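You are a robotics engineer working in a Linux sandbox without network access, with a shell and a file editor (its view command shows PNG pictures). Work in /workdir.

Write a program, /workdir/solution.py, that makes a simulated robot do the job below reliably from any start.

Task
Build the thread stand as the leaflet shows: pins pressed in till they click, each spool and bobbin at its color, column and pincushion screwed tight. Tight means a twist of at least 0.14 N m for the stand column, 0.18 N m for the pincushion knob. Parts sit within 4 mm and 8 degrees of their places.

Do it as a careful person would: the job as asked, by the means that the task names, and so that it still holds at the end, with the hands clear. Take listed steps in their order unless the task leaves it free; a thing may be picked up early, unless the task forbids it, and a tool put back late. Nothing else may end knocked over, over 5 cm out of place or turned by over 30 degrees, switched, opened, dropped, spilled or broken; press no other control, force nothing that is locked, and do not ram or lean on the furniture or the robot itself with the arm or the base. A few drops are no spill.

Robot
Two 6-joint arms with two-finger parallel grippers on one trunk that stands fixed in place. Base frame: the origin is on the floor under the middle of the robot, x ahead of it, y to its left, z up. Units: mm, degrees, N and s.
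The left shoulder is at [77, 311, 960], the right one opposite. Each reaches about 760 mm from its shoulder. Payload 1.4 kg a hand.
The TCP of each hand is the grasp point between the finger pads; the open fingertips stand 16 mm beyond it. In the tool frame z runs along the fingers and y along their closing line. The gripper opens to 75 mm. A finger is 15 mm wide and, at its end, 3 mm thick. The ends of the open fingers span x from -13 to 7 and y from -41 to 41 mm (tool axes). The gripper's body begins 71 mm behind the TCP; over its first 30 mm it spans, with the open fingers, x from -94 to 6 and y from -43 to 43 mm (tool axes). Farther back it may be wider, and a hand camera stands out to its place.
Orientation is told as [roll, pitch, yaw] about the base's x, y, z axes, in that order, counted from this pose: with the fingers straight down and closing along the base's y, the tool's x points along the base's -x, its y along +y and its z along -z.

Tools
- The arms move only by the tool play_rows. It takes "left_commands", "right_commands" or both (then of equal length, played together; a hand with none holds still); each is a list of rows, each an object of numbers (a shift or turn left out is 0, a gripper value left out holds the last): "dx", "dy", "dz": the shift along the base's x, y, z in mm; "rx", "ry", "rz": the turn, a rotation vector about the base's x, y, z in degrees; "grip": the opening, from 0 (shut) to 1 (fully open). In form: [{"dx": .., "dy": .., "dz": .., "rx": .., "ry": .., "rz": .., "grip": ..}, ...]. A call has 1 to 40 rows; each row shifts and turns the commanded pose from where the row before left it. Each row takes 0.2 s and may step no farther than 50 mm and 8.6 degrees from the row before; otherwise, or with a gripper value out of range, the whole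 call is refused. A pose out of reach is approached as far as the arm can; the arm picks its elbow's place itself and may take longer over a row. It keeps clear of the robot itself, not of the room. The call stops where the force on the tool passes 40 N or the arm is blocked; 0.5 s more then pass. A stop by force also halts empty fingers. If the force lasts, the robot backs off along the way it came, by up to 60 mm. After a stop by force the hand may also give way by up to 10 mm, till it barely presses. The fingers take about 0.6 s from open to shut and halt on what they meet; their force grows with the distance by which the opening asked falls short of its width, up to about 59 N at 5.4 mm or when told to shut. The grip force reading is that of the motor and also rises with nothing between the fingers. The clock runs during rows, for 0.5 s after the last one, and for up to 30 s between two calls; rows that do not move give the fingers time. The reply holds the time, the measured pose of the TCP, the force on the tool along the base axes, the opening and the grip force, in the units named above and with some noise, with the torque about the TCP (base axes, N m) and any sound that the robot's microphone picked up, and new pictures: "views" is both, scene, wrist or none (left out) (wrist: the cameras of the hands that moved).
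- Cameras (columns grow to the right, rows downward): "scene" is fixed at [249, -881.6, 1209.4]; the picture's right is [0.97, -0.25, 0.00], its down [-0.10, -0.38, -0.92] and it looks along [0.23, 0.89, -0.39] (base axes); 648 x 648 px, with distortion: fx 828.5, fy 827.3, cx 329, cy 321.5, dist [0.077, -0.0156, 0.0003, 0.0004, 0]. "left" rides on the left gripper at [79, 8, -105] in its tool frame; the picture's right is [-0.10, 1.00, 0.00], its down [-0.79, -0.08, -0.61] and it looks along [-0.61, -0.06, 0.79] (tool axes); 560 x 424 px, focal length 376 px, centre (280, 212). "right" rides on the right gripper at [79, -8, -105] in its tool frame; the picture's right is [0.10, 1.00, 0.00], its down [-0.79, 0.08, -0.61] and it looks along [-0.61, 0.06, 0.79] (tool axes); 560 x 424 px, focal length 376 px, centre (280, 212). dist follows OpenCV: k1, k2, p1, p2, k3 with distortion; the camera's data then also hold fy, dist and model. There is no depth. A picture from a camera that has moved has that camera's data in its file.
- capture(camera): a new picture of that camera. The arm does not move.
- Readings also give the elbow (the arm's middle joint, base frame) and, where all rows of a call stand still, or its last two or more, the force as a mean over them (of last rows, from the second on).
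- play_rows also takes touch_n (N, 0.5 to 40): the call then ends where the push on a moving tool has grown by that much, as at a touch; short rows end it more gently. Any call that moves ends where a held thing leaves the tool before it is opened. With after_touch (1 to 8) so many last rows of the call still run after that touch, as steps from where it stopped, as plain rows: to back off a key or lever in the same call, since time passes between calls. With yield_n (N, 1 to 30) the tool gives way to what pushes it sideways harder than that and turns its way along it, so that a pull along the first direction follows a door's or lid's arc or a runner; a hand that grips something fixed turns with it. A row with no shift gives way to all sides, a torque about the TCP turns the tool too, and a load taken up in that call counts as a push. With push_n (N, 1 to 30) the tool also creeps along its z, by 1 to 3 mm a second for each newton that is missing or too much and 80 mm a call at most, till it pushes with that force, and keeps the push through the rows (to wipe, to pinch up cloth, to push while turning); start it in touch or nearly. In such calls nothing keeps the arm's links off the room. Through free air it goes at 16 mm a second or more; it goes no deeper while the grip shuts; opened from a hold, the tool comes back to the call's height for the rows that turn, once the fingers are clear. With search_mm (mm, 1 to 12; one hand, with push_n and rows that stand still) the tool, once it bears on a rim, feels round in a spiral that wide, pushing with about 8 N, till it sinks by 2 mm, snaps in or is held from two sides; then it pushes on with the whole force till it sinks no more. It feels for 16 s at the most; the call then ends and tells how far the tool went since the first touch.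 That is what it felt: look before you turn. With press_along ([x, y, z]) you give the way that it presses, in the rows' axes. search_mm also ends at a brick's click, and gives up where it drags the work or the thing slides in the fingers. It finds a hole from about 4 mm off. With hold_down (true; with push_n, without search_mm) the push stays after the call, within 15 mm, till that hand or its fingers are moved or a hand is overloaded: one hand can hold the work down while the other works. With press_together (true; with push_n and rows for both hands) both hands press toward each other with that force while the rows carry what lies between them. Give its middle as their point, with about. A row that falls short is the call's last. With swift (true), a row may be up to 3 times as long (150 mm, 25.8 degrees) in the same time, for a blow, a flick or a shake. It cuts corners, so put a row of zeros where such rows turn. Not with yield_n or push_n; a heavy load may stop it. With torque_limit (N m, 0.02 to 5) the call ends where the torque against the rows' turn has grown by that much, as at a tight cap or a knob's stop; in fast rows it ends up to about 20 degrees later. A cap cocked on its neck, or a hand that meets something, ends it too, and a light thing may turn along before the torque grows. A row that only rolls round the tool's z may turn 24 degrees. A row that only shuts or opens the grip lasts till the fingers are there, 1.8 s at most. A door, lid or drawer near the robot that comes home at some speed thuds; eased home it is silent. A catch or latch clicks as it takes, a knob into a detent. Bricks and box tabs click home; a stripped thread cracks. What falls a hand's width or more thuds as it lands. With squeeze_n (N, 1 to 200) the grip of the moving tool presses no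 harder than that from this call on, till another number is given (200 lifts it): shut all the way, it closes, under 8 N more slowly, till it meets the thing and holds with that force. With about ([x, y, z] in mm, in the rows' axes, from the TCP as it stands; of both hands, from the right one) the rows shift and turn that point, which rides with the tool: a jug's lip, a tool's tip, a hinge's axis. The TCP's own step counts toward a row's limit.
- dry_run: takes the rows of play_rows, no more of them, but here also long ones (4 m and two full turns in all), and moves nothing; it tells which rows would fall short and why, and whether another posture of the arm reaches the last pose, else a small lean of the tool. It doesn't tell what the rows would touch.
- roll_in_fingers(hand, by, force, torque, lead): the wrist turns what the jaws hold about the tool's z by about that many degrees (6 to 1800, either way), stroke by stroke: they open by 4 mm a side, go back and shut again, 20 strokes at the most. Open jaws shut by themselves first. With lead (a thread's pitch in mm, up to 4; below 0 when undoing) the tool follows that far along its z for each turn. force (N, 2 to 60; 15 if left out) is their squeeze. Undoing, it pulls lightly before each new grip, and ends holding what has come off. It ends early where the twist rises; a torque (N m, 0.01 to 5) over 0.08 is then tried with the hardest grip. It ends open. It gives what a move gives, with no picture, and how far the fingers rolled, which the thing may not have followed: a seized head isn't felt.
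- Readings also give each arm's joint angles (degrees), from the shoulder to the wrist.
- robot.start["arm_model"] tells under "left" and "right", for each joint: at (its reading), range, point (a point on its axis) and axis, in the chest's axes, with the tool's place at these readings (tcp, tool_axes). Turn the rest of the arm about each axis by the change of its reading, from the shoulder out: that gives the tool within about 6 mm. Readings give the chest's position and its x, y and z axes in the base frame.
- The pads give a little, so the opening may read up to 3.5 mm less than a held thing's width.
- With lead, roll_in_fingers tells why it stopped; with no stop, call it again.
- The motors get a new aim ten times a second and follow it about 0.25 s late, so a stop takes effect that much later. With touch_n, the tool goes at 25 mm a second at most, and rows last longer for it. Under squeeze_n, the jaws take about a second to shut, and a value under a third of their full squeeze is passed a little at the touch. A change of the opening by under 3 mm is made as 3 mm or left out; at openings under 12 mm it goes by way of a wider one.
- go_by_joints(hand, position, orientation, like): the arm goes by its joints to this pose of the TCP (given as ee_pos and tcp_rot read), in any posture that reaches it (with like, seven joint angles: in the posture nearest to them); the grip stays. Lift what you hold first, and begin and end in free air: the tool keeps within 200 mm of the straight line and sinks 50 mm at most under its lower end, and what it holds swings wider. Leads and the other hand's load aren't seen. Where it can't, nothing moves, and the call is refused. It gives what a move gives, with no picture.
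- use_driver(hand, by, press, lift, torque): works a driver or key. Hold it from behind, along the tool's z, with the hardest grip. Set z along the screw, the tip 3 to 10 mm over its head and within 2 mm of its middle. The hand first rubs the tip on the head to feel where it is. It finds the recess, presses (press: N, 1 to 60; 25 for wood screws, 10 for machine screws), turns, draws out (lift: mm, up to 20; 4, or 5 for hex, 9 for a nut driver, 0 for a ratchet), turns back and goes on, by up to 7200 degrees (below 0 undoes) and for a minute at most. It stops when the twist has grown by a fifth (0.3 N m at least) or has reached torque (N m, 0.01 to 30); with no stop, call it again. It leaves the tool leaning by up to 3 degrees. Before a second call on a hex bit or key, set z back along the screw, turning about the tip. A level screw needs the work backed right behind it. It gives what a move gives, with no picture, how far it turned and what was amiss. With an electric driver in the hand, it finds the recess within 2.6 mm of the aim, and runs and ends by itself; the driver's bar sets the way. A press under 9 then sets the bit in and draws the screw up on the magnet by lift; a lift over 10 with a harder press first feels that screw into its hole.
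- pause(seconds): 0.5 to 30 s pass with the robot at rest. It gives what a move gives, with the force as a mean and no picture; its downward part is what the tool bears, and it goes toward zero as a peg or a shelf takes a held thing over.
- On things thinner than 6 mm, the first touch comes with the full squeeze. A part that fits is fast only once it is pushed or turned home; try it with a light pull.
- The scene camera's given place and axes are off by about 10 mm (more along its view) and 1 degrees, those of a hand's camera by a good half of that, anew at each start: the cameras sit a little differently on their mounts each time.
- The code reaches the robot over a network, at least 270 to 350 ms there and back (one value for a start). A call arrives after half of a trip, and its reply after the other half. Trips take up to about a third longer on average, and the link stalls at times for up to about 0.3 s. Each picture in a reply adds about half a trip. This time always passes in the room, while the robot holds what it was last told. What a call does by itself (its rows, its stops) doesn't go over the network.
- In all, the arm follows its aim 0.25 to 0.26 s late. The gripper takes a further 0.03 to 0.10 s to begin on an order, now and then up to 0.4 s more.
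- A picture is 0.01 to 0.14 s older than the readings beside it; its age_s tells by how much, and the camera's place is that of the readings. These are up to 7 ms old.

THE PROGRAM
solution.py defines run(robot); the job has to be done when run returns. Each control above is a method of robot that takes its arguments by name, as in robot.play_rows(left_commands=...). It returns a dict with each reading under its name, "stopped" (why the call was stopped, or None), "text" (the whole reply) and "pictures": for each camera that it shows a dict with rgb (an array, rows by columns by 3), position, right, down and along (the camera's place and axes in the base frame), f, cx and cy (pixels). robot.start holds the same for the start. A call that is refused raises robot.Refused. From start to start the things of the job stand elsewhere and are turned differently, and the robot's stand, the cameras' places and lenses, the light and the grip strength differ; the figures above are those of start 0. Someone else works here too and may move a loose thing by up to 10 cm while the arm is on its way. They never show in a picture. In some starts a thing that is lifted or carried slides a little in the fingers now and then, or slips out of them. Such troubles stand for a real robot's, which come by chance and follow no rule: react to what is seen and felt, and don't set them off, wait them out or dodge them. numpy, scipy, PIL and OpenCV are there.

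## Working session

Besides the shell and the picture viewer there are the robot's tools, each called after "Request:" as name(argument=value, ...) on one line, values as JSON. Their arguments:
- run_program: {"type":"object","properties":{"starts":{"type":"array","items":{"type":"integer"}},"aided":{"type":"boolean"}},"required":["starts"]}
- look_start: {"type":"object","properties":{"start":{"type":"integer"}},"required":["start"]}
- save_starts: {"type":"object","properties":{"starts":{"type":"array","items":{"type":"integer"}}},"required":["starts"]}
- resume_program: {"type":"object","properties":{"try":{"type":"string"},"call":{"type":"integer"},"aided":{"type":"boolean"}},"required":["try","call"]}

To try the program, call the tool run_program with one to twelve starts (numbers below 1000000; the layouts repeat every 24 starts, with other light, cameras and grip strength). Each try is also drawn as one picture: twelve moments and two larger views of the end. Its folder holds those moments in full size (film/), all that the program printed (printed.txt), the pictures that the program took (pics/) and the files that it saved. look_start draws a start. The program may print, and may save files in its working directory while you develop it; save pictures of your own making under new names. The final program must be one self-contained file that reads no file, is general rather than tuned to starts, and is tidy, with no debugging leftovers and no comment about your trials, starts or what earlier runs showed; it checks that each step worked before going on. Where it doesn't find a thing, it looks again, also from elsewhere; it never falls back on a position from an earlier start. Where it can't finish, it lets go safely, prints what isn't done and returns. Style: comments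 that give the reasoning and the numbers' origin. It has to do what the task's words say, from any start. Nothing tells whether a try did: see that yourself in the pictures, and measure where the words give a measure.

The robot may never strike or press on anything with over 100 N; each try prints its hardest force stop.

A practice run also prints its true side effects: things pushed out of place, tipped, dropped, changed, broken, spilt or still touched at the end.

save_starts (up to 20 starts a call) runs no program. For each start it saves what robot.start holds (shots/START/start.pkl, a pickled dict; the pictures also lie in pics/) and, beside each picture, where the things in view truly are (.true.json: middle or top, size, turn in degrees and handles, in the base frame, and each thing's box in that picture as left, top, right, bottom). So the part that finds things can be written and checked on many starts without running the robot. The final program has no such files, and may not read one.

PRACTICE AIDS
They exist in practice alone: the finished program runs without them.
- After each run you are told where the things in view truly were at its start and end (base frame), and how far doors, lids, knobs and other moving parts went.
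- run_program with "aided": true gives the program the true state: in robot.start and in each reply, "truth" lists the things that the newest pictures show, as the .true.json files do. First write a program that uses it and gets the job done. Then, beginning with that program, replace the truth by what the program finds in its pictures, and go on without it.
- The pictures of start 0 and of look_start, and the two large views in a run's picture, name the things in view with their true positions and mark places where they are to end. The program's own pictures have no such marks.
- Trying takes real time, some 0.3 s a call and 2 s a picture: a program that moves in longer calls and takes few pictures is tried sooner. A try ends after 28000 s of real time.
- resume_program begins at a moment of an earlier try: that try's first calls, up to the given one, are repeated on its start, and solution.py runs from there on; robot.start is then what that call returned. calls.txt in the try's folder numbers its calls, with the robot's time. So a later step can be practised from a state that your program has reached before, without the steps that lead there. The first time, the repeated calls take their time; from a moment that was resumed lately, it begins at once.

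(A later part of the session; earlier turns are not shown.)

```bash
cd /workdir; cat src/70_table.py src/75_plan.py
```

```text
# ---------------------------------------------------------------------------
# The table and what is on it. Pictures laid onto a level agree on a material
# only where it truly is at that height; shapes are then tried at such spots.
# ---------------------------------------------------------------------------

MAP_X, MAP_Y = np.meshgrid(*(corner + CELL * np.arange(size) for corner, size in zip(MAP_CORNER, MAP_SIZE)))
# The pins stand in a rack, with their feet 4 mm over its board.
RACK_FLOOR, RACK_TOP = 762.0, 778.0
# The tilts (degrees) at which the tapered parts rest on level ground.
FLAT_TILTS = {THIMBLE: (0, 94, 180), CUSHION: (0, 65, 87, 107)}
# For each shape: the tilts that it can rest at, its tell-tale material, and the
# levels at which that shows. A bobbin may also lean on a board's edge.
SIGNS = {DISH: [((0, 180), TEAL, (761,))],
         CUSHION: [(FLAT_TILTS[CUSHION], PINK, (765, 778, 791))],
         COLUMN: [((0,), WOOD, (800, 825, 845)), ((90,), WOOD, (758, 770))],
         PIN: [((0,), WARM_SPOT, (800, 810, 820, 830)), ((90,), WARM_SPOT, (753,)),
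               ((90,), WARM_SPOT, (761,))],
         THIMBLE: [((0, 180), GREY_SPOT, (779,)), (FLAT_TILTS[THIMBLE], GREY_SPOT, (759, 767))]}
SIGNS.update({SPOOLS[name]: [((0, 90), colour, (764, 772))] for name, colour in COLOURS.items()})
SIGNS.update({BOBBINS[name]: [((0, 35, 90), colour, (760,))] for name, colour in COLOURS.items()})


def votes(views, material, levels):
    """For each cell of the map, the share of the pictures that show a material; near ones count more."""
    hits, seen = 0.0, 0.25 * len(levels)
    for view in views:
        weight = np.minimum(1, 350 / np.sqrt((MAP_X - view.eye[0]) ** 2 + (MAP_Y - view.eye[1]) ** 2
                                             + (TABLE - view.eye[2]) ** 2)) ** 3
        for z in levels:
            labels = from_above(view, z)
            hits += weight * (labels & material > 0) * (labels & HIDDEN == 0)
            seen += weight * (labels & HIDDEN == 0)
    return (hits / seen).astype(np.float32)


def cell_of(points):
    """Row and column on the map."""
    cells = np.clip((points[..., :2] - MAP_CORNER) / CELL + 0.5, 0, np.array(MAP_SIZE) - 1).astype(int)
    return cells[..., 1], cells[..., 0]


def cells_from(p):
    return np.hypot(MAP_X - p[0], MAP_Y - p[1])


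def opened(mask, cells):
    """A mask without what is narrower than so many cells."""
    return cv2.morphologyEx(mask.astype(np.uint8), cv2.MORPH_OPEN, np.ones((cells, cells), np.uint8))


def rectangles(mask, least_area):
    """A mask of the rectangles round the larger blobs of another."""
    filled = np.zeros(mask.shape, np.uint8)
    for outline in cv2.findContours(mask, cv2.RETR_EXTERNAL, cv2.CHAIN_APPROX_NONE)[0]:
        if cv2.contourArea(outline) * CELL ** 2 > least_area:
            cv2.fillConvexPoly(filled, np.round(cv2.boxPoints(cv2.minAreaRect(outline))).astype(np.int32), 1)
    return filled > 0


def room_in(mask):
    """How far (mm) each cell is from the nearest one outside a mask."""
    return CELL * cv2.distanceTransform(mask.astype(np.uint8), cv2.DIST_L2, 5).clip(0, 1000)


def resting(shape, place, ground, tilt=0.0, bearing=0.0):
    return Thing(shape, at_height(place, ground + shape.rest_height(tilt)), rot_z(bearing) @ rot_y(tilt))


def merit(thing):
    """Edges found speak for a fit, and those that should be there but are not against it."""
    return thing.evidence - 0.3 * thing.in_sight


def least_support(thing):
    """How much of a thing's outline close pictures have to show. Any straight edge is half of a lying pin's."""
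    return 0.6 if thing.shape is PIN and abs(thing.axis[2]) < 0.5 else 0.45


class Table:
    """The ground, the base with what has been fitted to it, and the parts that lie loose."""

    def __init__(self, base, views):
        fixed = [Thing(STUD, at_height(UP, (BASE.height + STUD.height) / 2), np.eye(3)),
                 Thing(PEG, at_height(SITES["peg"], (BASE.height + PEG.height) / 2), np.eye(3))]
        self.base, self.loose, self.rack = Thing(BaseShape(fixed), base.p, base.R), [], []
        off_base = cells_from(base.p) > BASE.radius + 9
        # A board is about 245 by 185 mm.
        wood = (votes(views, BOARD, (BOARD_TOP,)) > 0.55) & off_base
        boards = rectangles(opened(wood, 4), 15000)
        self.level = np.where(boards, BOARD_TOP, TABLE)
        self.relief = cv2.dilate(self.level, np.ones((3, 3), np.uint8))
        # The top is the hull of the pale area round the base and the boards. Its front edge is
        # where that area mostly ends before the base, since the floor may be pale in places.
        pale = opened(votes(views, PALE, (TABLE,)) > 0.8, 9)
        blobs = cv2.connectedComponents(pale | (room_in(off_base & ~boards) < 12).astype(np.uint8))[1]
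        area = (blobs == blobs[cell_of(base.p)]).astype(np.uint8)
        front = np.median(MAP_X[0, area[abs(MAP_Y[:, 0] - base.p[1]) < 200].argmax(1)])
        self.top = (cv2.fillConvexPoly(area, cv2.convexHull(cv2.findNonZero(area)), 1) > 0) & (MAP_X > front)
        self.inland = room_in(self.top)
        # Bare ground shows neither the boards' little pegs nor anything else.
        self.bare = np.where(boards, wood, pale > 0) & self.top
        # The leaflet's easel stands behind all this and leans back.
        self.easel = max(base.p[0] + BASE.radius + 8, MAP_X[boards].max(initial=0) + 25)

    def take(self, thing):
        """A part leaves the table. The column leaves a little peg behind, and the pins their rack,
        which is 28 mm wide and ends 17 mm beyond them."""
        self.loose = [other for other in self.loose if other is not thing]
        if thing.shape is COLUMN and thing.axis[2] > 0.9:
            self.relief[cells_from(thing.p) < 7] = BOARD_TOP + 12
        if thing.shape is PIN and abs(thing.axis[2]) > 0.9:
            for other in [site for site in self.rack if 30 < apart(site, thing.p) < 160]:
                (x, y, _), (dx, dy, _) = (thing.p + other) / 2, unit(at_height(thing.p - other, 0))
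                along, across = (MAP_X - x) * dx + (MAP_Y - y) * dy, (MAP_X - x) * dy - (MAP_Y - y) * dx
                self.relief[(abs(along) < apart(thing.p, other) / 2 + 17) & (abs(across) < 14)] = RACK_TOP
            self.rack.append(thing.p)

    def mislay(self, shape, place):
        """A part has fallen, most likely not far from a place."""
        self.loose.append(resting(shape, place, self.grounds(place)[-1], 90 * DEG * (shape in (PIN, COLUMN))))

    def fitted(self):
        return [part.carried(self.base.p, self.base.R) for part in self.base.shape.parts]

    def things(self):
        return [self.base] + self.fitted() + self.loose

    # -- Room for the hand

    def on_base(self, points):
        return ((points[:, :2] - self.base.p[:2]) ** 2).sum(1) < (BASE.radius + 3) ** 2

    def ground_under(self, points):
        return np.where(self.on_base(points), BASE_TOP + DISC_RISE, self.relief[cell_of(points)])

    def headroom(self, points):
        """How far points are over the ground, and off the easel and the robot's own stand."""
        x, _, z = points.T
        # The stand's slab reaches to x = 160 and z = 890; the arms refuse to come much nearer to the shoulders.
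        return min((z - self.ground_under(points)).min(), (self.easel + 0.45 * (z - TABLE) - x).min() + 25,
                   np.maximum(x - 190, z - 920).min(), np.maximum(x - 155, z - 1035).min())

    def elbow_room(self, p, R, opening, things, enough=12.0):
        """How far the hand is from some things, or `enough` if it is at least that."""
        if not things:
            return enough
        middles = hand_distance((np.array([thing.p for thing in things]) - p) @ R, opening)
        near = [thing.surface() for thing, gap in zip(things, middles) if gap < thing.shape.size + enough]
        return min(enough, hand_distance((np.vstack(near) - p) @ R, opening).min()) if near else enough

    # -- Finding things

    def grounds(self, place, shape=None, tilt=0.0):
        """The heights that a thing may rest on near a place. A pin stands only in its rack."""
        if shape is PIN and math.sin(tilt) < 0.1:
            return [RACK_FLOOR]
        ring = place + 15 * np.array([heading(a) for a in np.arange(8) * 45 * DEG])
        return np.unique(np.where(self.on_base(ring), BASE_TOP, self.level[cell_of(ring)])).tolist()

    def spots(self, size, material, levels, views, count, on_base):
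        """Where the pictures agree on a blob of a material, known things aside, on the base or off it.

        Blobs count by their flatter curvature, so that edges do not; those far from the boards count less.
        """
        levels = np.add(levels, on_base * (BASE_TOP - BOARD_TOP))
        share = votes(views, material, levels)
        if on_base:
            share[cells_from(self.base.p) > BASE.radius] = 0
        for thing in self.things()[on_base:]:
            for z in levels:
                share[thing.distance(np.dstack([MAP_X, MAP_Y, np.full(MAP_X.shape, z)])) < 4] = 0
        spread = max(0.6 * size, 3) / CELL
        share = cv2.GaussianBlur(share, (0, 0), spread)
        xx, yy, xy = (cv2.Sobel(share, -1, *order) / 4 for order in ((2, 0), (0, 2), (1, 1)))
        score = -spread ** 2 * ((xx + yy) / 2 + np.hypot((xx - yy) / 2, xy)) * self.top
        score /= 1 + (room_in(self.level == TABLE) / 150) ** 2
        spots = []
        while len(spots) < count and score.max() > 0.008:
            cell = np.unravel_index(score.argmax(), score.shape)
            spots.append(np.array([MAP_X[cell], MAP_Y[cell], np.mean(levels)]))
            score[cells_from(spots[-1]) < max(size, 10) + 6] = 0
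        return spots

    def hides(self, p, eye):
        """Whether a known thing stands between a point and an eye."""
        return any(thing.covers(p[None], eye)[0] and thing.distance(p) > 3 for thing in self.things())

    def plausible(self, thing, others=()):
        """Whether a thing is on the table, and not where a known thing is. It may lie on the base."""
        above = thing.p[2] > BASE_TOP + thing.shape.rest_height(angle(thing.axis, UP)) - 3
        return self.inland[cell_of(thing.p)] > 9 and all(other.distance(thing.p) > 0.6 * thing.shape.radius + 2
                                                         for other in [*self.things()[int(above):], *others])

    def recognise(self, shape, tilts, spot, views):
        """The pose of a shape near a spot that best explains the nearest pictures of it."""
        views = [view for view in views
                 if not view.labels_at(view.project(spot)) & HIDDEN and not self.hides(spot, view.eye)]
        views = sorted(views, key=lambda view: norm(view.eye - spot))[:6]
        if not views:
            return None
        others = [thing for thing in self.things() if apart(thing.p, spot) < 200]
        guesses = []
        for tilt in np.array(sorted(tilts)) * DEG:
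            upright = math.sin(tilt) < 0.1
            # A long part has to be tried in finer steps.
            bearings = np.arange(0, 1 if upright else 180 if shape.reversible and tilt > 80 * DEG else 360,
                                 6 if shape in (PIN, COLUMN) else 22.5) * DEG
            span = 8 + (shape.radius if upright else shape.size) * 0.5
            tried = [search(resting(shape, spot, ground, tilt, bearing), views[:4], (span, span), others=others)
                     for ground in self.grounds(spot, shape, tilt) for bearing in bearings]
            guesses += sorted(tried, key=lambda thing: -thing.evidence)[:3]
        fits = [fit(guess, views, (4, 4, 2), (8, 8, 12), (5, 4, 3, 2), others=others) for guess in guesses]
        return max(fits, key=merit)

    def candidates(self, shape, views, count=5, undisturbed=False):
        """Where the pictures may show a shape that is not known yet, the likeliest first.

        As long as nothing is disturbed, the pins and the column stand and the base is bare.
        """
        signs = SIGNS[shape][:1 if undisturbed and shape in (PIN, COLUMN) else None]
        searches = [(sign, count, False) for sign in signs] + [(signs[-1], 3, True)] * (not undisturbed)
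        fits = [self.recognise(shape, tilts, spot, views) for (tilts, material, levels), *where in searches
                for spot in self.spots(shape.size if tilts == (90,) else shape.radius, material, levels, views, *where)]
        found = []
        for thing in sorted(filter(None, fits), key=merit, reverse=True):
            if thing.support > least_support(thing) - 0.15 and self.plausible(thing, found):
                found.append(thing)
        return found


# ---------------------------------------------------------------------------
# Planning: how to hold a part, where to set it down between, and how to get there
# ---------------------------------------------------------------------------

# For each shape: the heights over its foot at which it can be gripped, with its widths there;
# how far from the TCP toward the fingers' ends that may be; and how much it may lean when
# it is set down (degrees; less than half of what would tip it over).
GRIPS = {COLUMN: ({88: 24.8, 62: 20.6}, (0, 8), 0), PIN: ({61: 5.0, 45: 5.0}, (0,), 0),
         THIMBLE: ({13: 17.0}, (5, 10, 12), 15), DISH: ({10.5: 4.0}, (11,), 0),
         CUSHION: ({26: 43.0}, (3, 9), 8), STUD: ({8: 7.8}, (10, 12), 0)}
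GRIPS.update({shape: ({34: 27.0, 25: 27.0}, (0, 7), 13) for shape in SPOOLS.values()})
GRIPS.update({shape: ({7.5: 20.0}, (10, 12), 25) for shape in BOBBINS.values()})
# Open fingers leave this much on each side of a part.
GAP = 7.0
# With the TCP this high, the fingers pass over a spool or the pincushion that has been moved unseen.
OVERHEAD = 835.0


class Grasp:
    """The hand's pose in a part's frame. It leans by `lean`, camera side down."""

    def __init__(self, shape, lean, height, depth, side=0.0):
        widths = GRIPS[shape][0]
        self.lean, self.width = lean, widths.get(height, 0.0)
        self.opening = self.width + 2 * GAP
        # The fingers widen toward their backs, which have to clear the dish's wall, or the rack behind the thimble.
        self.pad = np.array([-3.0 if shape in (DISH, THIMBLE) else 0.0, 0.0, depth])
        self.R = tool_rotation(0, lean)
        self.p = np.array([0.0, side, height - shape.height / 2]) - self.R @ self.pad
        self.cost = 0.04 * depth + 0.3 * (height != max(widths))

    def hand(self, thing, rise=0.0):
        return thing.p + thing.R @ self.p + rise * UP, thing.R @ self.R

    def part(self, shape):
        """The part in the tool frame."""
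        return Thing(shape, -self.p @ self.R, self.R.T)

    def as_seen(self, held):
        """This grasp as it has turned out, from the part's pose in the tool frame."""
        grasp = copy.copy(self)
        grasp.p, grasp.R = -held.p @ held.R, held.R.T
        return grasp


@functools.lru_cache(None)
def grasps_of(shape):
    """All grasps that leave the part itself free. The dish is too wide, so its wall is taken."""
< truncated lines 281-331 >
...arget - R @ ray * distance for distance in distances]
        yield [(q, eye) for eye in eyes if (q := arm.joints_for(eye - R @ arm.lens()[0], R)) is not None]


class Planner:
    def __init__(self, arms, table):
        self.arms, self.table = arms, table

    # -- Holds

    def cost(self, arm, grasp, thing, rise, obstacles):
        """What speaks against a hand's way down to a thing, or None if it cannot be done."""
        p, R = grasp.hand(thing)
        # Fingers may come very near the ground, since touching it does no harm. The body may not.
        corners = p + hand_corners(grasp.opening) @ R.T
        low = min(self.table.headroom(corners[:40]), self.table.headroom(corners[40:]) - 4)
        if low < (-1.5 if thing.shape is PIN else 0):
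            return None
        down = arm.joints_for(p, R)
        up = None if down is None else arm.joints_for(p + rise * UP, R)
        if up is None:
            return None
        room = 12.0
        for height in np.linspace(0, rise, int(rise / 25) + 2):
            room = min(room, self.table.elbow_room(p + height * UP, R, grasp.opening, obstacles))
            if room < 3:
                return None
        # A finger that comes down 3 mm off should not land on the rack or on a board's edge either.
        astray = (corners[:24, None] + [(3, 0, 0), (-3, 0, 0), (0, 3, 0), (0, -3, 0)]).reshape(-1, 3)
        return (max(strain(down), strain(up)) + 4 * (1 - room / 12) ** 2 + 0.6 * max(0, 1 - low / 3)
                + 1.5 * (self.table.headroom(astray) < -2)
                + self.blindness(arm, p + 0.5 * rise * UP, R, thing.p, obstacles))

    def blindness(self, arm, p, R, target, obstacles):
        """Grows with the share of a target's surroundings that other things hide from the camera."""
        points = target + np.array([(0, 0, 0), (0, 0, 18), (9, 0, 9), (-9, 0, 9), (0, 9, 9), (0, -9, 9)])
        eye, hidden = p + R @ arm.lens()[0], np.zeros(6, bool)
        for thing in obstacles:
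            if 30 < apart(thing.p, target) < 170 and thing.shape is not PIN:
                hidden |= thing.covers(points, eye)
        return 3 * hidden.mean()

    def obstacles(self, thing):
        return [other for other in self.table.fitted() + self.table.loose
                if apart(other.p, thing.p) < 330 and (other.shape is not thing.shape or norm(other.p - thing.p) > 1)]

    def hold(self, arm, grasp, thing, rise=None, leans=(0.0,)):
        """The best way for an arm to hold a thing by a grasp, or None.

        With leans, the thing rests on its rim instead, to be set down so.
        """
        obstacles, best = self.obstacles(thing), None
        tilt = angle(thing.axis, UP)
        outward = math.atan2(*(thing.p - arm.root)[1::-1])
        bearing = math.atan2(*thing.axis[1::-1]) if math.sin(tilt) > 0.02 else outward
        frames, spins = [rot_z(bearing) @ rot_y(tilt)], np.arange(-180, 180, 12) * DEG
        if thing.shape.reversible and tilt > 45 * DEG:
            frames.append(frames[0] @ rot_x(math.pi))
        if math.sin(tilt) > 0.85:
            # The fingers close about level on a lying part.
            spins = spins[abs(np.sin(spins)) < 0.42]
        top = thing.p[2] + thing.shape.rest_height(math.pi - tilt)
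        for frame, lean, spin in itertools.product(frames, leans, spins):
            R = frame @ rot_z(spin) @ rot_y(lean)
            if R[2] @ grasp.R[:, 2] > -0.25:
                continue
            spun = Thing(thing.shape, thing.p, R)
            spun.p[2] += thing.shape.rest_height(angle(spun.axis, UP)) - thing.shape.rest_height(tilt)
            # The fingers' ends are 16 mm beyond the TCP, and start 12 mm over the thing.
            height = rise or max(28, top + 28 - grasp.hand(spun)[0][2])
            cost = self.cost(arm, grasp, spun, height, obstacles)
            if cost is not None and (best is None or cost + 3 * abs(lean) < best.cost):
                best = Hold(arm, grasp, spun, height, cost + 3 * abs(lean))
        return best

    def seated(self, arm, grasp, seat):
        """A hold of a part at its seat. The camera best sees both with a lean near 20 degrees;
        beyond 36 it looks too flatly along the base."""
        if not -13 * DEG < grasp.lean < 70 * DEG:
            return None
        hold = self.hold(arm, grasp, seat.on(self.table.base), rise=seat.entry - seat.foot + 25)
        if hold:
            # The picture ends 8 degrees from the tool's z, so a long part's foot may leave it.
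            x, _, z = grasp.part(seat.shape).at(0) - arm.lens()[0]
            hold.cost += max(15 - math.atan2(-x, z) / DEG, 0) ** 2 / 9
            hold.cost += ((grasp.lean / DEG - 20) / 22) ** 2 + (max(grasp.lean / DEG - 36, 0) / 8) ** 2
            # The more the hand leans, the more its soft wrist gives when it presses.
            hold.cost += (seat.shape is PIN) * min(max(grasp.lean / DEG - 24, 0) / 12, 1.5)
        return hold

    # -- Routes

    def free_places(self, arm, thing, count):
        """Places on bare, level ground that an arm reaches with ease, well off other things."""
        room = np.minimum(room_in(self.table.bare & (self.table.relief == self.table.level)), self.table.inland - 25)
        for other in self.table.things():
            if other is not thing:
                room = np.minimum(room, cells_from(other.p) - (other.shape.size if other.axis[2] < 0.9
                                                               else other.shape.radius) - 12)
        need = thing.shape.size + 4
        score = np.minimum(room - need, 25) - 0.25 * abs(cells_from(arm.root) - 375) - 0.02 * cells_from(thing.p)
        score[room < need] = -np.inf
        places = []
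        while len(places) < count and score.max() > -np.inf:
            cell = np.unravel_index(score.argmax(), score.shape)
            places.append(np.array([MAP_X[cell], MAP_Y[cell], self.table.level[cell]]))
            score[cells_from(places[-1]) < 90] = -np.inf
        return places

    def route(self, thing, seats):
        """The first move on the best way of a thing to one of some seats: (pick, put, seat).

        If no one grasp serves both ends, the thing is set down between, upright or lying
        another way round, and the seat is None.
        """
        # One move more is worth this much, where 1 is a slight drawback. A pin is hard to pick up once it lies.
        shape, detour = thing.shape, 12 if thing.shape is PIN else 3
        leans = tuple(np.unique(np.array([-1, 0, 1]) * GRIPS[shape][2] * DEG))
        pick = functools.lru_cache(None)(self.hold)
        put = functools.lru_cache(None)(functools.partial(self.hold, leans=leans))
        seated = functools.lru_cache(None)(self.seated)

        def moves(start, finish, end):
            """The cheapest move from a start to an end, in a list that is empty if there is none."""
            found = [(first.cost + last.cost + grasp.cost, first, last, end)
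                     for arm in self.arms if apart(start.p, arm.root) < 720 for grasp in grasps_of(shape)
                     if (first := pick(arm, grasp, start)) and (last := finish(arm, grasp, end))]
            return sorted(found, key=lambda move: move[0])[:1]

        places = [place for arm in self.arms for place in self.free_places(arm, thing, 3)]
        places.sort(key=lambda place: apart(place, thing.p))
        upright = [resting(shape, place, place[2]) for place in places if shape is not PIN]
        tilt = {THIMBLE: 94, CUSHION: 65}.get(shape, 90) * DEG
        lying = [resting(shape, place, place[2], tilt, bearing * DEG) for place in places[:3] if shape is not DISH
                 for bearing in range(0, 180 if shape.reversible else 360, 30)]

        @functools.lru_cache(None)
        def best(start, detours):
            """(cost, pick, put, seat) of the cheapest way found with so many detours at most."""
            # The hardest seat comes first, since each part that is fitted is in the way of the next.
            ways = sorted((move for seat in seats for move in moves(start, seated, seat)), key=lambda way: -way[0])[:1]
            for rest in (upright + lying) * (detours > 0):
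                if ways and ways[0][0] < (detour + 1.5) * (1 if rest.axis[2] > 0.9 and len(ways) == 1 else 2):
                    break
                for cost, first, last, _ in moves(start, put, rest) if rest is not start else ():
                    if onward := best(rest, detours - 1):
                        ways = sorted(ways + [(cost + detour + onward[0], first, last, None)], key=lambda way: way[0])
            return ways[0] if ways else None

        way = best(thing, 1) or best(thing, 2)
        if way is None:
            raise Trouble(f"there is no way to bring the {shape.name} to its place")
        return way[1:]

    def stroke(self, arm, thing):
        """The hold that begins an arm's longest clockwise turn of an upright thing, and that angle."""
        obstacles, best = self.obstacles(thing), (-np.inf, None, 0.0)
        outward = math.atan2(*(thing.p - arm.root)[1::-1])
        step = 6 * DEG
        for grasp in grasps_of(thing.shape):
            if not 5 * DEG < grasp.lean < 50 * DEG or grasp.width < 24:
                continue
            run = []
            for spin in outward + np.arange(-20, 21) * step:
                spun = Thing(thing.shape, thing.p, rot_z(spin))
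                cost = self.cost(arm, grasp, spun, 12, obstacles)
                run = [] if cost is None or cost > 2.2 else run + [cost]
                # A steep hand turns the part with its roll joint, which keeps the axis steadiest.
                sweep = min(len(run) - 1, 22) * step
                worth = sweep - 0.8 * grasp.lean - 0.3 * grasp.cost - 0.2 * np.mean(run[-23:] or [0])
                if sweep > 0 and worth > best[0] and self.cost(arm, grasp, spun, 45, obstacles) is not None:
                    best = (worth, Hold(arm, grasp, spun, 45, -worth), sweep)
        return best[1:]

    def nearer_base(self):
        """The handiest place to which the base can slide straight over bare table."""
        table, base = self.table, self.table.base
        room = room_in(table.relief == TABLE)
        for thing in table.loose:
            room = np.minimum(room, cells_from(thing.p) - thing.shape.size)
        # Both arms work best at about 430 mm; a part 30 mm off the rim leaves room for fingers.
        cost = (sum(np.maximum(cells_from(arm.root) - 430, 0) ** 2 for arm in self.arms) / 2) ** 0.5
        cost += 0.1 * cells_from(base.p) + np.maximum(BASE.radius + 30 - room, 0)
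        cost[(table.inland < BASE.radius + 25) | (room < BASE.radius + 5)] = np.inf
        for index in np.argsort(cost, axis=None)[:4000:3]:
            place = np.array([MAP_X.flat[index], MAP_Y.flat[index], base.p[2]])
            way = np.linspace(base.p, place, 30)
            if cost.flat[index] < np.inf and room[cell_of(way)].min() > min(BASE.radius + 4, room[cell_of(base.p)] - 1):
                return place
        return base.p

    # -- Ways through the air

    def leeway(self, arm, q, opening, held=None):
        """How far the hand and what it holds are from everything, up to 25 mm."""
        p, R = arm.pose_at(q)
        things = self.table.fitted() + self.table.loose
        room = min(self.table.headroom(p + hand_corners(round(opening)) @ R.T),
                   self.table.elbow_room(p, R, opening, things, 25))
        if held is not None:
            held = held.carried(p, R)
            points = held.surface()[::3]
            room = min([room, self.table.headroom(points)]
                       + [thing.distance(points).min() for thing in things
                          if norm(thing.p - held.p) < thing.shape.size + held.shape.size + 25])
        return room

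    def way(self, arm, goal, held=None):
        """A line of joint angles to a goal, raised as far as it takes to pass over things."""
        def raised(q):
            """(lift, joint angles) over an end: by the shoulder, which swings the hand outward, or straight up."""
            steps = [(lift, -lift * DEG * np.eye(6)[1]) for lift in (0, 3, 7, 12, 20, 30)]
            # A degree of the shoulder gives about 8 mm.
            steps += [(lift, np.linalg.solve(jacobian(q), 8 * lift * np.eye(6)[2])) for lift in (8, 16, 28)]
            limits = np.minimum(q, JOINT_LOW), np.maximum(q, JOINT_HIGH)
            return [(lift, np.clip(q + step, *limits)) for lift, step in steps]

        start, best = arm.q, (-np.inf, None)
        ends = [(arm.pose_at(q)[0], self.leeway(arm, q, arm.opening, held)) for q in (start, goal)]
        for first, last in sorted(itertools.product(raised(start), raised(goal)), key=lambda pair: pair[0][0] + pair[1][0]):
            corners = np.array([start, first[1], last[1], goal])
            # A curve like the one that the lagging arm makes of these corners.
            s = np.linspace(0, 1, int(abs(np.diff(corners, axis=0)).max(1).sum() / (2 * DEG)) + 4)[:, None]
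            curve = np.hstack([(1 - s) ** 3, 3 * s * (1 - s) ** 2, 3 * s * s * (1 - s), s ** 3]) @ corners
            slack = np.inf
            for q in curve[1:-1]:
                # Near its ends the way is as tight and as low as they are.
                here = arm.pose_at(q)[0]
                need = min([22] + [room - 2 + 0.2 * norm(here - p) for p, room in ends])
                floor = min([OVERHEAD] + [p[2] - 3 + 0.3 * apart(here, p) for p, _ in ends])
                slack = min(slack, self.leeway(arm, q, arm.opening, held) - need, max(here[2] - floor, -1))
                if slack < best[0]:
                    break
            if slack >= 0:
                return curve
            if slack > best[0]:
                best = (slack, curve)
        if best[0] < -12:
            raise Trouble(f"the {arm.side} arm finds no free way")
        return best[1]

    def viewpoint(self, arm, target, earlier=(), nearest=170):
        """Joint angles for a near, free look at a target, from another side than earlier views."""
        def cost(option):
            q, eye = option
            sides = [angle(eye - target, view.eye - target) for view in earlier]
            return (norm(eye - target) / 60 + strain(q) + 0.4 * norm(q - arm.q)
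                    + 4 * max(0, 1 - min(sides, default=1) / (45 * DEG))
                    + 2 * self.blindness(arm, *arm.pose_at(q), target, self.table.things()))

        def free(option):
            q = option[0]
            return arm.pose_at(q)[0][2] > OVERHEAD and self.leeway(arm, q, arm.opening, arm.held) > 22

        options = [next(filter(free, distances), None)
                   for distances in aims(arm, target, nearest + np.array([0, 20, 40, 70, 120, 190, 270]),
                                         range(-75, 76, 15), (-12, 0, 15, 30, 45), (0,))]
        if not any(options):
            raise Trouble(f"the {arm.side} arm cannot look there")
        return min(filter(None, options), key=cost)[0]
```

```bash
cd /workdir; sed -n 42,104p src/75_plan.py; cat src/80_look.py
```

```text
        """This grasp as it has turned out, from the part's pose in the tool frame."""
        grasp = copy.copy(self)
        grasp.p, grasp.R = -held.p @ held.R, held.R.T
        return grasp


@functools.lru_cache(None)
def grasps_of(shape):
    """All grasps that leave the part itself free. The dish is too wide, so its wall is taken."""
    def depths(lean):
        # A lying pin is so low that only the fingers' lowest corners reach past its middle.
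        if shape is PIN and abs(math.sin(lean)) > 0.65:
            return [FINGER_APEX[2] - (PIN.radius - 6 * abs(math.cos(lean))) / abs(math.sin(lean))]
        return GRIPS[shape][1]

    grasps = [Grasp(shape, lean, *rest) for lean in np.arange(-174, 181, 6) * DEG
              for rest in itertools.product(GRIPS[shape][0], depths(lean), (-37.0, 37.0) if shape is DISH else (0.0,))]
    return [grasp for grasp in grasps if hand_distance((shape.surface - grasp.p) @ grasp.R, grasp.opening).min() > 1]


class Hold:
    """An arm that grips a thing; the thing's frame is spun about its axis to face the hand.
    The hand comes from, and leaves to, `rise` mm straight above."""

    def __init__(self, arm, grasp, thing, rise, cost):
        self.arm, self.grasp, self.thing, self.rise, self.cost = arm, grasp, thing, rise, cost


class Seat:
    """A part's place on the base: the site, the height of its foot there, and the height
    at which that foot meets the hole or spike that takes it."""

    def __init__(self, shape, site, foot, entry):
        self.shape, self.site, self.foot, self.entry = shape, site, foot, entry

    def part(self):
        """The seated part in the base's frame."""
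        middle = self.foot + self.shape.height / 2 - (BASE_TOP - BASE.height / 2)
        return Thing(self.shape, at_height(self.site, middle), np.eye(3))

    def on(self, base):
        return self.part().carried(base.p, base.R)


def strain(q):
    """Grows as joints near the ends of their ranges, where no room is left to correct.
    A nearly stretched elbow runs out of reach long before that."""
    slack = np.minimum(q - JOINT_LOW, JOINT_HIGH - q)
    return (1.5 * (np.maximum(1 - slack / (12 * DEG), 0) ** 2).sum() + 0.15 * q[4] ** 2 + 0.08 * q[5] ** 2
            + 2.5 * max(1 - (q[2] - JOINT_LOW[2]) / (30 * DEG), 0) ** 2)


def aims(arm, target, distances, azimuths, tilts, rolls):
    """For each way to turn the hand (degrees), its (joint angles, eye) that see a target from these distances."""
    outward = math.atan2(*(target - arm.root)[1::-1])
    # The fingers leave the picture free between 8 and 31 degrees from the tool's z.
    ray = np.array([-math.sin(21 * DEG), 0, math.cos(21 * DEG)])
    for azimuth, tilt, roll in itertools.product(azimuths, tilts, rolls):
        R = tool_rotation(outward + azimuth * DEG, tilt * DEG, roll * DEG)
        eyes = [target - R @ ray * distance for distance in distances]
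        yield [(q, eye) for eye in eyes if (q := arm.joints_for(eye - R @ arm.lens()[0], R)) is not None]




# ---------------------------------------------------------------------------
# Looking
# ---------------------------------------------------------------------------

# Poses of the left hand (x, y, z, azimuth, tilt), mirrored for the right one. They pass well
# over the tallest loose part, and together they see that half of the table from all sides.
HOME = (270, 440, 975, 0, 0)
OVERVIEWS = [(280, 400, 980, -30, 15), (400, 400, 920, 60, 15), (400, 300, 980, 60, 15),
             (340, 300, 980, 30, 15), (460, 200, 920, -30, 15), (280, 200, 980, 30, 15),
             (280, 100, 980, 30, 15), (230, 100, 980, 0, 15)]
# The order of the search: what is easily told comes first and is not mistaken for the rest.
PARTS = [DISH, COLUMN, CUSHION, *SPOOLS.values(), *BOBBINS.values(), *[PIN] * len(COLOURS), THIMBLE]


def posture(arm, x, y, z, azimuth, tilt):
    return arm.joints_for(np.array([x, y * arm.sign, z], float),
                          tool_rotation(azimuth * arm.sign * DEG, tilt * DEG), spare=4 * DEG)


class Eyes:
    """Moves the hands' cameras about and keeps the table's model true."""

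    def __init__(self, robot):
        self.arms = [Arm(robot, side) for side in ("left", "right")]
        self.table = self.planner = None
        self.base_lost = False

    # -- Getting about. One arm works at a time, and the other waits at home.

    def travel(self, arm, goal, **options):
        if goal is None:
            raise Trouble(f"the {arm.side} arm does not reach that far")
        way = self.planner.way(arm, goal, arm.held) if self.planner else [arm.q, goal]
        arm.follow(paced(way, 170 if arm.held else 250), **options)

    def park(self, arm):
        if abs(arm.q - posture(arm, *HOME)).max() > 6 * DEG:
            self.travel(arm, posture(arm, *HOME))

    def go(self, arm, goal):
        """Bring an arm to a posture and return what it sees from there."""
        for other in self.arms:
            if other is not arm:
                self.park(other)
        self.travel(arm, goal, views="wrist")
        return arm.view()

    def nearest_arm(self, place):
        return min(self.arms, key=lambda arm: apart(arm.root, place))

    def look_at(self, arm, target, count, nearest=170):
        views = []
        for _ in range(count):
            views.append(self.go(arm, self.planner.viewpoint(arm, target, views, nearest)))
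        return views

    def overview(self, arm):
        goals = [posture(arm, *pose) for pose in OVERVIEWS]
        return [self.go(arm, goal) for goal in goals
                if goal is not None and (not self.planner or self.planner.leeway(arm, goal, arm.opening) > 22)]

    # -- The first survey

    def survey(self):
        """Calibrate the arms on the base, then map the table and the parts on it."""
        calibration, views = Calibration(self.arms), []
        self.table = self.planner = None
        for arm in self.arms:
            self.park(arm)
        for arm in self.arms:
            arm.grip(FULL_OPENING)
            seen = self.overview(arm)
            calibration.add_fingers(seen)
            views += seen
        calibration.solve()
        for view in views:
            view.place()
            calibration.add(view)
        for arm in self.arms * 3:
            if sum(view.arm is arm for view, *_ in calibration.sightings) < 6 or len(views) < 28:
                calibration.solve()
                views += self.circle_base(arm, calibration, views)
        # A sound fit leaves less than the noise that was allowed for.
        if len(calibration.sightings) < 10 or calibration.solve() > 2.5:
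            raise Trouble("the arms could not be calibrated on the base")
        for view in views:
            view.place()
        self.table = Table(calibration.base, views)
        self.planner = Planner(self.arms, self.table)
        self.list_parts(views)
        # The pins are too thin to be sure of from afar, and the hands are to work between them.
        pins = [thing.p for thing in self.table.loose if thing.shape is PIN]
        if pins:
            rack = np.median(pins, axis=0)
            self.list_parts(views + self.look_at(self.nearest_arm(rack), rack, 3, 270))

    def list_parts(self, views):
        self.table.loose = []
        for shape in dict.fromkeys(PARTS):
            count = PARTS.count(shape)
            self.table.loose += self.table.candidates(shape, views, count + 5, undisturbed=True)[:count]

    def circle_base(self, arm, calibration, views):
        """Six looks at the base in postures as unlike as can be, which tells the joints' errors apart."""
        rough = calibration.base or next(filter(None, map(spot_base, views)), None)
        if rough is None:
            raise Trouble("the base is nowhere to be seen")
        target, options = at_height(rough.p, BASE_TOP), []
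        for distances in aims(arm, target, range(260, 460, 30), range(-45, 46, 15), (0, 15, 30, 45),
                              (-45, -20, 0, 20, 45)):
            options += [(q, eye) for q, eye in distances if min(arm.pose_at(q)[0][2], eye[2] - 10) > 905][:1]
        used = [view.motors for view in views if view.arm is arm and norm(view.eye - target) < 470] + [arm.q]
        goals, seen = [], []
        for _ in range(min(6, len(options))):
            goals.append(max(options, key=lambda option: min(norm(option[0] - q) for q in used + goals)
                             / norm(option[1] - target))[0])
        while goals:
            seen.append(self.go(arm, goals.pop(int(np.argmin([norm(q - arm.q) for q in goals])))))
            calibration.add(seen[-1])
        return seen

    # -- Keeping track of the base and the parts

    def sight_base(self, view):
        """The base's pose as this very picture shows it, which the table's model then follows."""
        base, others = self.table.base, list(self.table.loose)
        if view.arm.held:
            others.append(view.arm.held.carried(*view.tool))
        others = [thing for thing in others if apart(thing.p, base.p) < 200]

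        def fitted(guess):
            return fit(guess, [view], (4, 4, 1.5), (0.4, 0.4, 5), (6, 4, 3, 2), others=others)

        seen = fitted(search(base, [view], (7, 7), others=others))
        if seen.support < 0.55:
            # It has been turned or moved.
            tried = [search(Thing(base.shape, rough.p, rot_z(yaw * DEG)), [view], (22, 22), others=others)
                     for rough in filter(None, (base, spot_base(view))) for yaw in range(0, 360, 8)]
            seen = max([seen, *map(fitted, sorted(tried, key=lambda thing: -thing.evidence)[:4])], key=merit)
        # Where it was expected, a small piece of it will do.
        self.base_lost = seen.support < 0.38 or seen.evidence < (20 if apart(seen.p, base.p) < 8 else 40)
        if self.base_lost:
            raise Trouble("the base is not where it was")
        self.table.base = Thing(base.shape, at_height(seen.p, base.p[2]), rot_z(math.atan2(*seen.R[1::-1, 0])))
        return seen

    def find_base(self):
        for arm, nearest in itertools.product(sorted(self.arms, key=lambda arm: not arm.held), (280, 380)):
            try:
                return self.sight_base(self.look_at(arm, at_height(self.table.base.p, BASE_TOP), 1, nearest)[0])
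            except Trouble:
                continue
        raise Trouble("the base was lost from sight")

    def refit(self, thing, views):
        """A resting part after new looks at it; its support tells whether it is still there."""
        others = [other for other in self.table.things() if apart(other.p, thing.p) < 200
                  and (other.shape is not thing.shape or apart(other.p, thing.p) > 4)]
        start = search(thing, views, (6, 6), others=others)
        return fit(thing, views, (3, 3, 1), (0.7, 0.7, 4), others=others, start=start)

    def inspect(self, guess):
        """Look at a supposed part from two sides. Returns it, or None, and the pictures."""
        table, shape = self.table, guess.shape
        if guess not in table.loose:
            table.loose.append(guess)
        views = self.look_at(self.nearest_arm(guess.p), guess.p, 2)
        table.loose.remove(guess)
        for index, neighbour in enumerate(table.loose):
            if apart(neighbour.p, guess.p) < 120 and (seen := self.refit(neighbour, views)).support > 0.55:
                table.loose[index] = seen if seen.evidence > 25 else neighbour
        thing = table.recognise(shape, {tilt for tilts, *_ in SIGNS[shape] for tilt in tilts}, guess.p, views)
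        if thing is None or thing.support < least_support(thing) or thing.evidence < 25 or not table.plausible(thing):
            return None, views
        # A part that nearly stands or lies flat on the ground does so exactly.
        tilt = angle(thing.axis, UP)
        flat = min(np.array(FLAT_TILTS.get(shape, (0, 90, 180))) * DEG, key=lambda flat: abs(flat - tilt))
        if (off := abs(tilt - flat)) < 12 * DEG:
            flat = 0.0 if shape.reversible and flat > 100 * DEG else flat
            rests = [resting(shape, thing.p, ground, flat, math.atan2(*thing.axis[1::-1]))
                     for ground in table.grounds(thing.p, shape, flat)]
            rest = min(rests, key=lambda rest: abs(rest.p[2] - thing.p[2]))
            seen = self.refit(rest, views)
            if abs(rest.p[2] - thing.p[2]) < 6 and (off < 6 * DEG or seen.support > 0.85 * thing.support):
                thing = seen
        table.loose.append(thing)
        return thing, views

    def find(self, shape):
        """A loose part of a shape and close pictures of it. If it is not where it was, the
        search goes round that place and then over the whole table."""
        known = sorted((thing for thing in self.table.loose if thing.shape is shape),
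                       key=lambda thing: apart(thing.p, self.table.base.p))

        def guesses():
            for thing in known + [self.table.base]:
                yield from [thing] * (thing.shape is shape)
                yield from self.table.candidates(shape, self.look_at(self.nearest_arm(thing.p), thing.p, 4, 270))[:2]
            views = [view for arm in self.arms for view in self.overview(arm)]
            yield from self.table.candidates(shape, views, 10)[:5]

        for guess in guesses():
            thing, views = self.inspect(guess)
            if thing:
                return thing, views
        raise Trouble(f"the {shape.name} is nowhere to be seen")
```

```bash
cd /workdir; cat src/85_handle.py
```

```text
# ---------------------------------------------------------------------------
# Handling: picking up, carrying, setting down
# ---------------------------------------------------------------------------

# The fingers' squeeze (N; 200 lifts the limit). Plastic parts need little, while the
# smooth thimble would swing between the pads.
SQUEEZES, LIGHT_SQUEEZE = {PIN: 200, COLUMN: 200, CUSHION: 200, STUD: 200, THIMBLE: 35}, 18
# How far a picture may shift (mm) and turn (degrees) a held part from where it was gripped: across the
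# camera's sight, sideways and along it. A pin is too thin to show its distance or its lean along the
# sight, and the thimble mirrors the fingers, so these are left as they were picked up.
FREEDOMS = {PIN: ((1, 0.5, 0.05), (1, 0.1, 1)), THIMBLE: ((1, 0.05, 0.05), (0.1, 0.1, 0.1))}
USUAL_FREEDOM = ((1.2, 0.6, 1), (2, 2, 2))


def hand_for(held, R, target, rise=0.0):
    """The pose, turned as little as can be from R, that brings a held part to a target."""
    R = swing(R @ held.axis, target.axis) @ R
    return target.p + rise * UP - R @ held.p, R


class Hands(Eyes):
    def __init__(self, robot):
        super().__init__(robot)
        # The grasp in use, how the part sat in it when that was last known well, and whether by touch.
        self.grasp, self.gripped, self.felt = None, None, False

    def hover(self, arm, p, R, point, gap=6, within=0.7, tries=10):
        """Bring a point of the hand a gap short of a pose, on the way that the shoulder alone
        would take it down. Returns whether the hand had to move."""
        slopes = jacobian(arm.q)
        down = unit(slopes[:3, 1] + cross(slopes[3:, 1], R @ point))
        p = p + gap * down / down[2]
        off = arm.settle(p, R, within, point, loose=down, tries=0)
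        if off < 1.25 * within:
            return False
        if off > 3:
            arm.line(p, R, 25, free=False)
        arm.settle(p, R, within, point, loose=down, tries=tries)
        return True

    def reach(self, hold, thing, views=()):
        """Lower the open fingers round a thing, checking on the way that it is still there."""
        arm, grasp = hold.arm, hold.grasp
        arm.grip(grasp.opening)
        views = [view for view in views if view.arm is arm]
        views.append(self.go(arm, arm.joints_for(*grasp.hand(hold.thing, hold.rise))))
        spun = hold.thing
        for rise in (7, 0):
            if self.refit(spun, views[-1:]).support < 0.35:
                raise Trouble(f"the {thing.shape.name} is not where it was")
            spun = self.refit(spun, views)
            if rise:
                arm.line(*grasp.hand(spun, rise), 50, views="wrist")
                views.append(arm.view())
        if thing.shape is PIN and abs(thing.axis[2]) < 0.5:
            # A lying pin is caught only by fingers that touch the ground.
            self.hover(arm, *grasp.hand(spun), grasp.pad, within=1.4)
            arm.sink(10, 1.5)
        else:
            arm.line(*grasp.hand(spun), 20)
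            arm.settle(*grasp.hand(spun), within=1.6, point=grasp.pad, tries=6)
        return spun

    def close(self, arm, grasp, shape):
        arm.grip(0, squeeze_n=SQUEEZES.get(shape, LIGHT_SQUEEZE))
        # The pads give by up to 3.5 mm.
        if not max(grasp.width - 4.5, 0.8) < arm.opening < grasp.width + 2.5:
            arm.grip(grasp.opening)
            raise Trouble(f"the fingers did not close on the {shape.name}")

    def pick(self, hold, thing, views):
        arm, grasp = hold.arm, hold.grasp
        spun = self.reach(hold, thing, views)
        held = spun.relative(*arm.pose())
        self.close(arm, grasp, thing.shape)
        # Closing centres the part between the pads and squares it with them.
        planned = grasp.part(thing.shape)
        held.p[1] = planned.p[1]
        held.R = swing(held.axis, held.axis * [1, 0, 1]) @ held.R
        arm.held, self.gripped, self.grasp, self.felt = held, held, grasp, False
        self.table.take(thing)
        p, R = arm.pose()
        arm.line(p + hold.rise * UP, R, 35, free=False, views="wrist")
        self.sight_held(arm.view(), carried=True)

    def has_dropped(self, arm):
        return arm.opening < max(self.grasp.width - 6, 0.8)

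    def sight_held(self, view, carried=False):
        """Bring the held part's pose in the tool frame up to date with a picture, and return it.

        One picture tells little of its distance, so that stays near what was known before.
        After a carry, or if it fits badly, it may have slid down or tipped.
        """
        arm, (p, R) = view.arm, view.tool
        guess, pivot = self.gripped.carried(p, R), p + R @ self.grasp.pad
        if self.has_dropped(arm):
            raise Trouble(f"the {guess.shape.name} has slipped out of the fingers")
        shifts, turns = FREEDOMS.get(guess.shape, USUAL_FREEDOM)
        sight = unit(guess.at(0) - view.eye)
        upward = unit(cross(R[:, 1], sight))
        frame = np.c_[upward, cross(sight, upward), sight]

        def fitted(thing, start=None):
            if self.felt:
                return fit(thing, [view], (*shifts[:2], 0.05), turns, (6, 4, 3, 2), frame, pivot=thing.at(0), start=start)
            return fit(thing, [view], shifts, turns, (6, 4, 3, 2), frame, pivot=pivot, start=start)

        def slid(thing):
            """The thing slid to where its foot's outline fits clearly better, if there is such a place."""
            outline, slides = thing.outline(view), np.outer(np.arange(-28, 21) / 2, UP)
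            foot = (outline[0] - thing.at(0)) @ thing.axis < 4
            scores = view.match([column[foot] for column in outline],
                                view.project(thing.at(0) + slides) - view.project(thing.at(0))).sum(0) / max(foot.sum(), 1)
            clearly = scores.max() > max(0.35, scores[26:31].max() + 0.2)
            return thing.carried(slides[scores.argmax()], np.eye(3)) if clearly else thing

        seen = steady = fitted(guess, arm.held.carried(p, R))
        if carried and (lower := slid(steady)) is not steady:
            seen = max(fitted(lower), steady, key=lambda thing: thing.support - 0.05 * (thing is steady))
        if seen.support < (0.35 if guess.shape in FREEDOMS else 0.5):
            # It swings freely about the line between the pads, and rocks a little across it.
            tipped = [slid(guess.relative(pivot, np.eye(3)).carried(pivot, turn(R @ [rock, tilt, 0] * DEG)))
                      for tilt in range(-42, 43, 6) for rock in (-6, -3, 0, 3, 6)]
            tipped.sort(key=lambda thing: -view.agreement(thing.outline(view)))
            seen = max([seen, *map(fitted, tipped[:8])], key=lambda thing: thing.support + 0.15 * (thing is seen))
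        if seen.support > 0.3:
            arm.held = seen.relative(p, R)
            if seen is not steady:
                self.gripped, self.felt = arm.held, False
        elif carried:
            raise Trouble(f"the {guess.shape.name} does not show between the fingers")
        return arm.held

    def carry(self, hold):
        """Bring the held part over its destination. Returns the hand's turn there and its picture."""
        arm = hold.arm
        planned = self.grasp.part(arm.held.shape)
        if norm(arm.held.p - planned.p) > 4 or angle(arm.held.axis, planned.axis) > 4 * DEG:
            hold = self.planner.hold(arm, self.grasp.as_seen(arm.held), hold.thing, hold.rise)
            if hold is None:
                raise Trouble(f"the {arm.held.shape.name} sits too badly in the fingers")
        p, R = hand_for(arm.held, hold.grasp.hand(hold.thing)[1], hold.thing, hold.rise)
        return hold, R, self.go(arm, arm.joints_for(p, R, spare=3 * DEG))

    def let_go(self, arm, rise):
        arm.relax()
        arm.grip(self.grasp.opening)
        arm.held = None
        self.withdraw(arm, rise)

    def withdraw(self, arm, rise):
        """Go straight up as far as the arm reaches, and the rest by the shoulder."""
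        (p, R), straight = arm.pose(), rise
        while straight > 5 and arm.joints_for(p + straight * UP, R, spare=3 * DEG) is None:
            straight -= 5
        if straight > 5:
            arm.line(p + straight * UP, R, 50, views="wrist")
        if straight < rise:
            arm.rise(rise - straight)

    def put(self, hold):
        """Set the held part down on bare ground."""
        arm, bare = hold.arm, self.table.bare
        # Something may have been moved there, so the place is not tried again unless this goes well.
        self.table.bare = bare & (cells_from(hold.thing.p) > 45)
        hold, R, view = self.carry(hold)
        # A part that the picture does not show is still set down, by what was known of it.
        with contextlib.suppress(Trouble):
            self.sight_held(view, carried=True)
        held, rest = arm.held, hold.thing
        if self.has_dropped(arm):
            raise Trouble(f"the {held.shape.name} has slipped out of the fingers")
        arm.line(*hand_for(held, R, rest, 5), 35, free=False)
        arm.sink(held.carried(*arm.pose()).p[2] - rest.p[2] + 1.5, 2.5)
        left = held.carried(*arm.pose())
        # Less than this may be the part's own slide in the fingers.
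        if left.p[2] > rest.p[2] + 15:
            raise Trouble(f"something is in the way of the {held.shape.name}")
        self.table.bare = bare
        # A part that leans on its rim rights itself.
        self.table.loose.append(left if left.axis[2] < 0.7 else resting(left.shape, left.at(0), self.table.grounds(left.p)[-1]))
        self.let_go(arm, hold.rise)

    def put_aside(self, arm):
        """Set the held part down in any way that the grasp allows. A pin that is stood up will topple."""
        grasp, thing = self.grasp.as_seen(arm.held), arm.held.carried(*arm.pose())
        tilts = (90 * DEG, 0) if thing.shape is PIN else (0, 90 * DEG)
        for tilt, place in itertools.product((*tilts, angle(thing.axis, UP)), self.planner.free_places(arm, thing, 8)):
            holds = [self.planner.hold(arm, grasp, resting(thing.shape, place, place[2], tilt, bearing * DEG))
                     for bearing in range(0, 360 if tilt else 1, 45)]
            if any(holds):
                self.grasp = grasp
                return self.put(min(filter(None, holds), key=lambda hold: hold.cost))
        raise Trouble(f"there is no room to set the {thing.shape.name} down")

    def recover(self):
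        """After trouble: get the hands clear, and find out where things are."""
        for arm in self.arms:
            if arm.held and self.has_dropped(arm):
                self.table.mislay(arm.held.shape, arm.pose()[0])
                arm.held = None
            for _ in range(4):
                if self.planner.leeway(arm, arm.q, arm.opening, arm.held) < 10:
                    (self.let_go if self.grasp and not arm.held else self.withdraw)(arm, 30)
        if self.base_lost:
            self.find_base()
```

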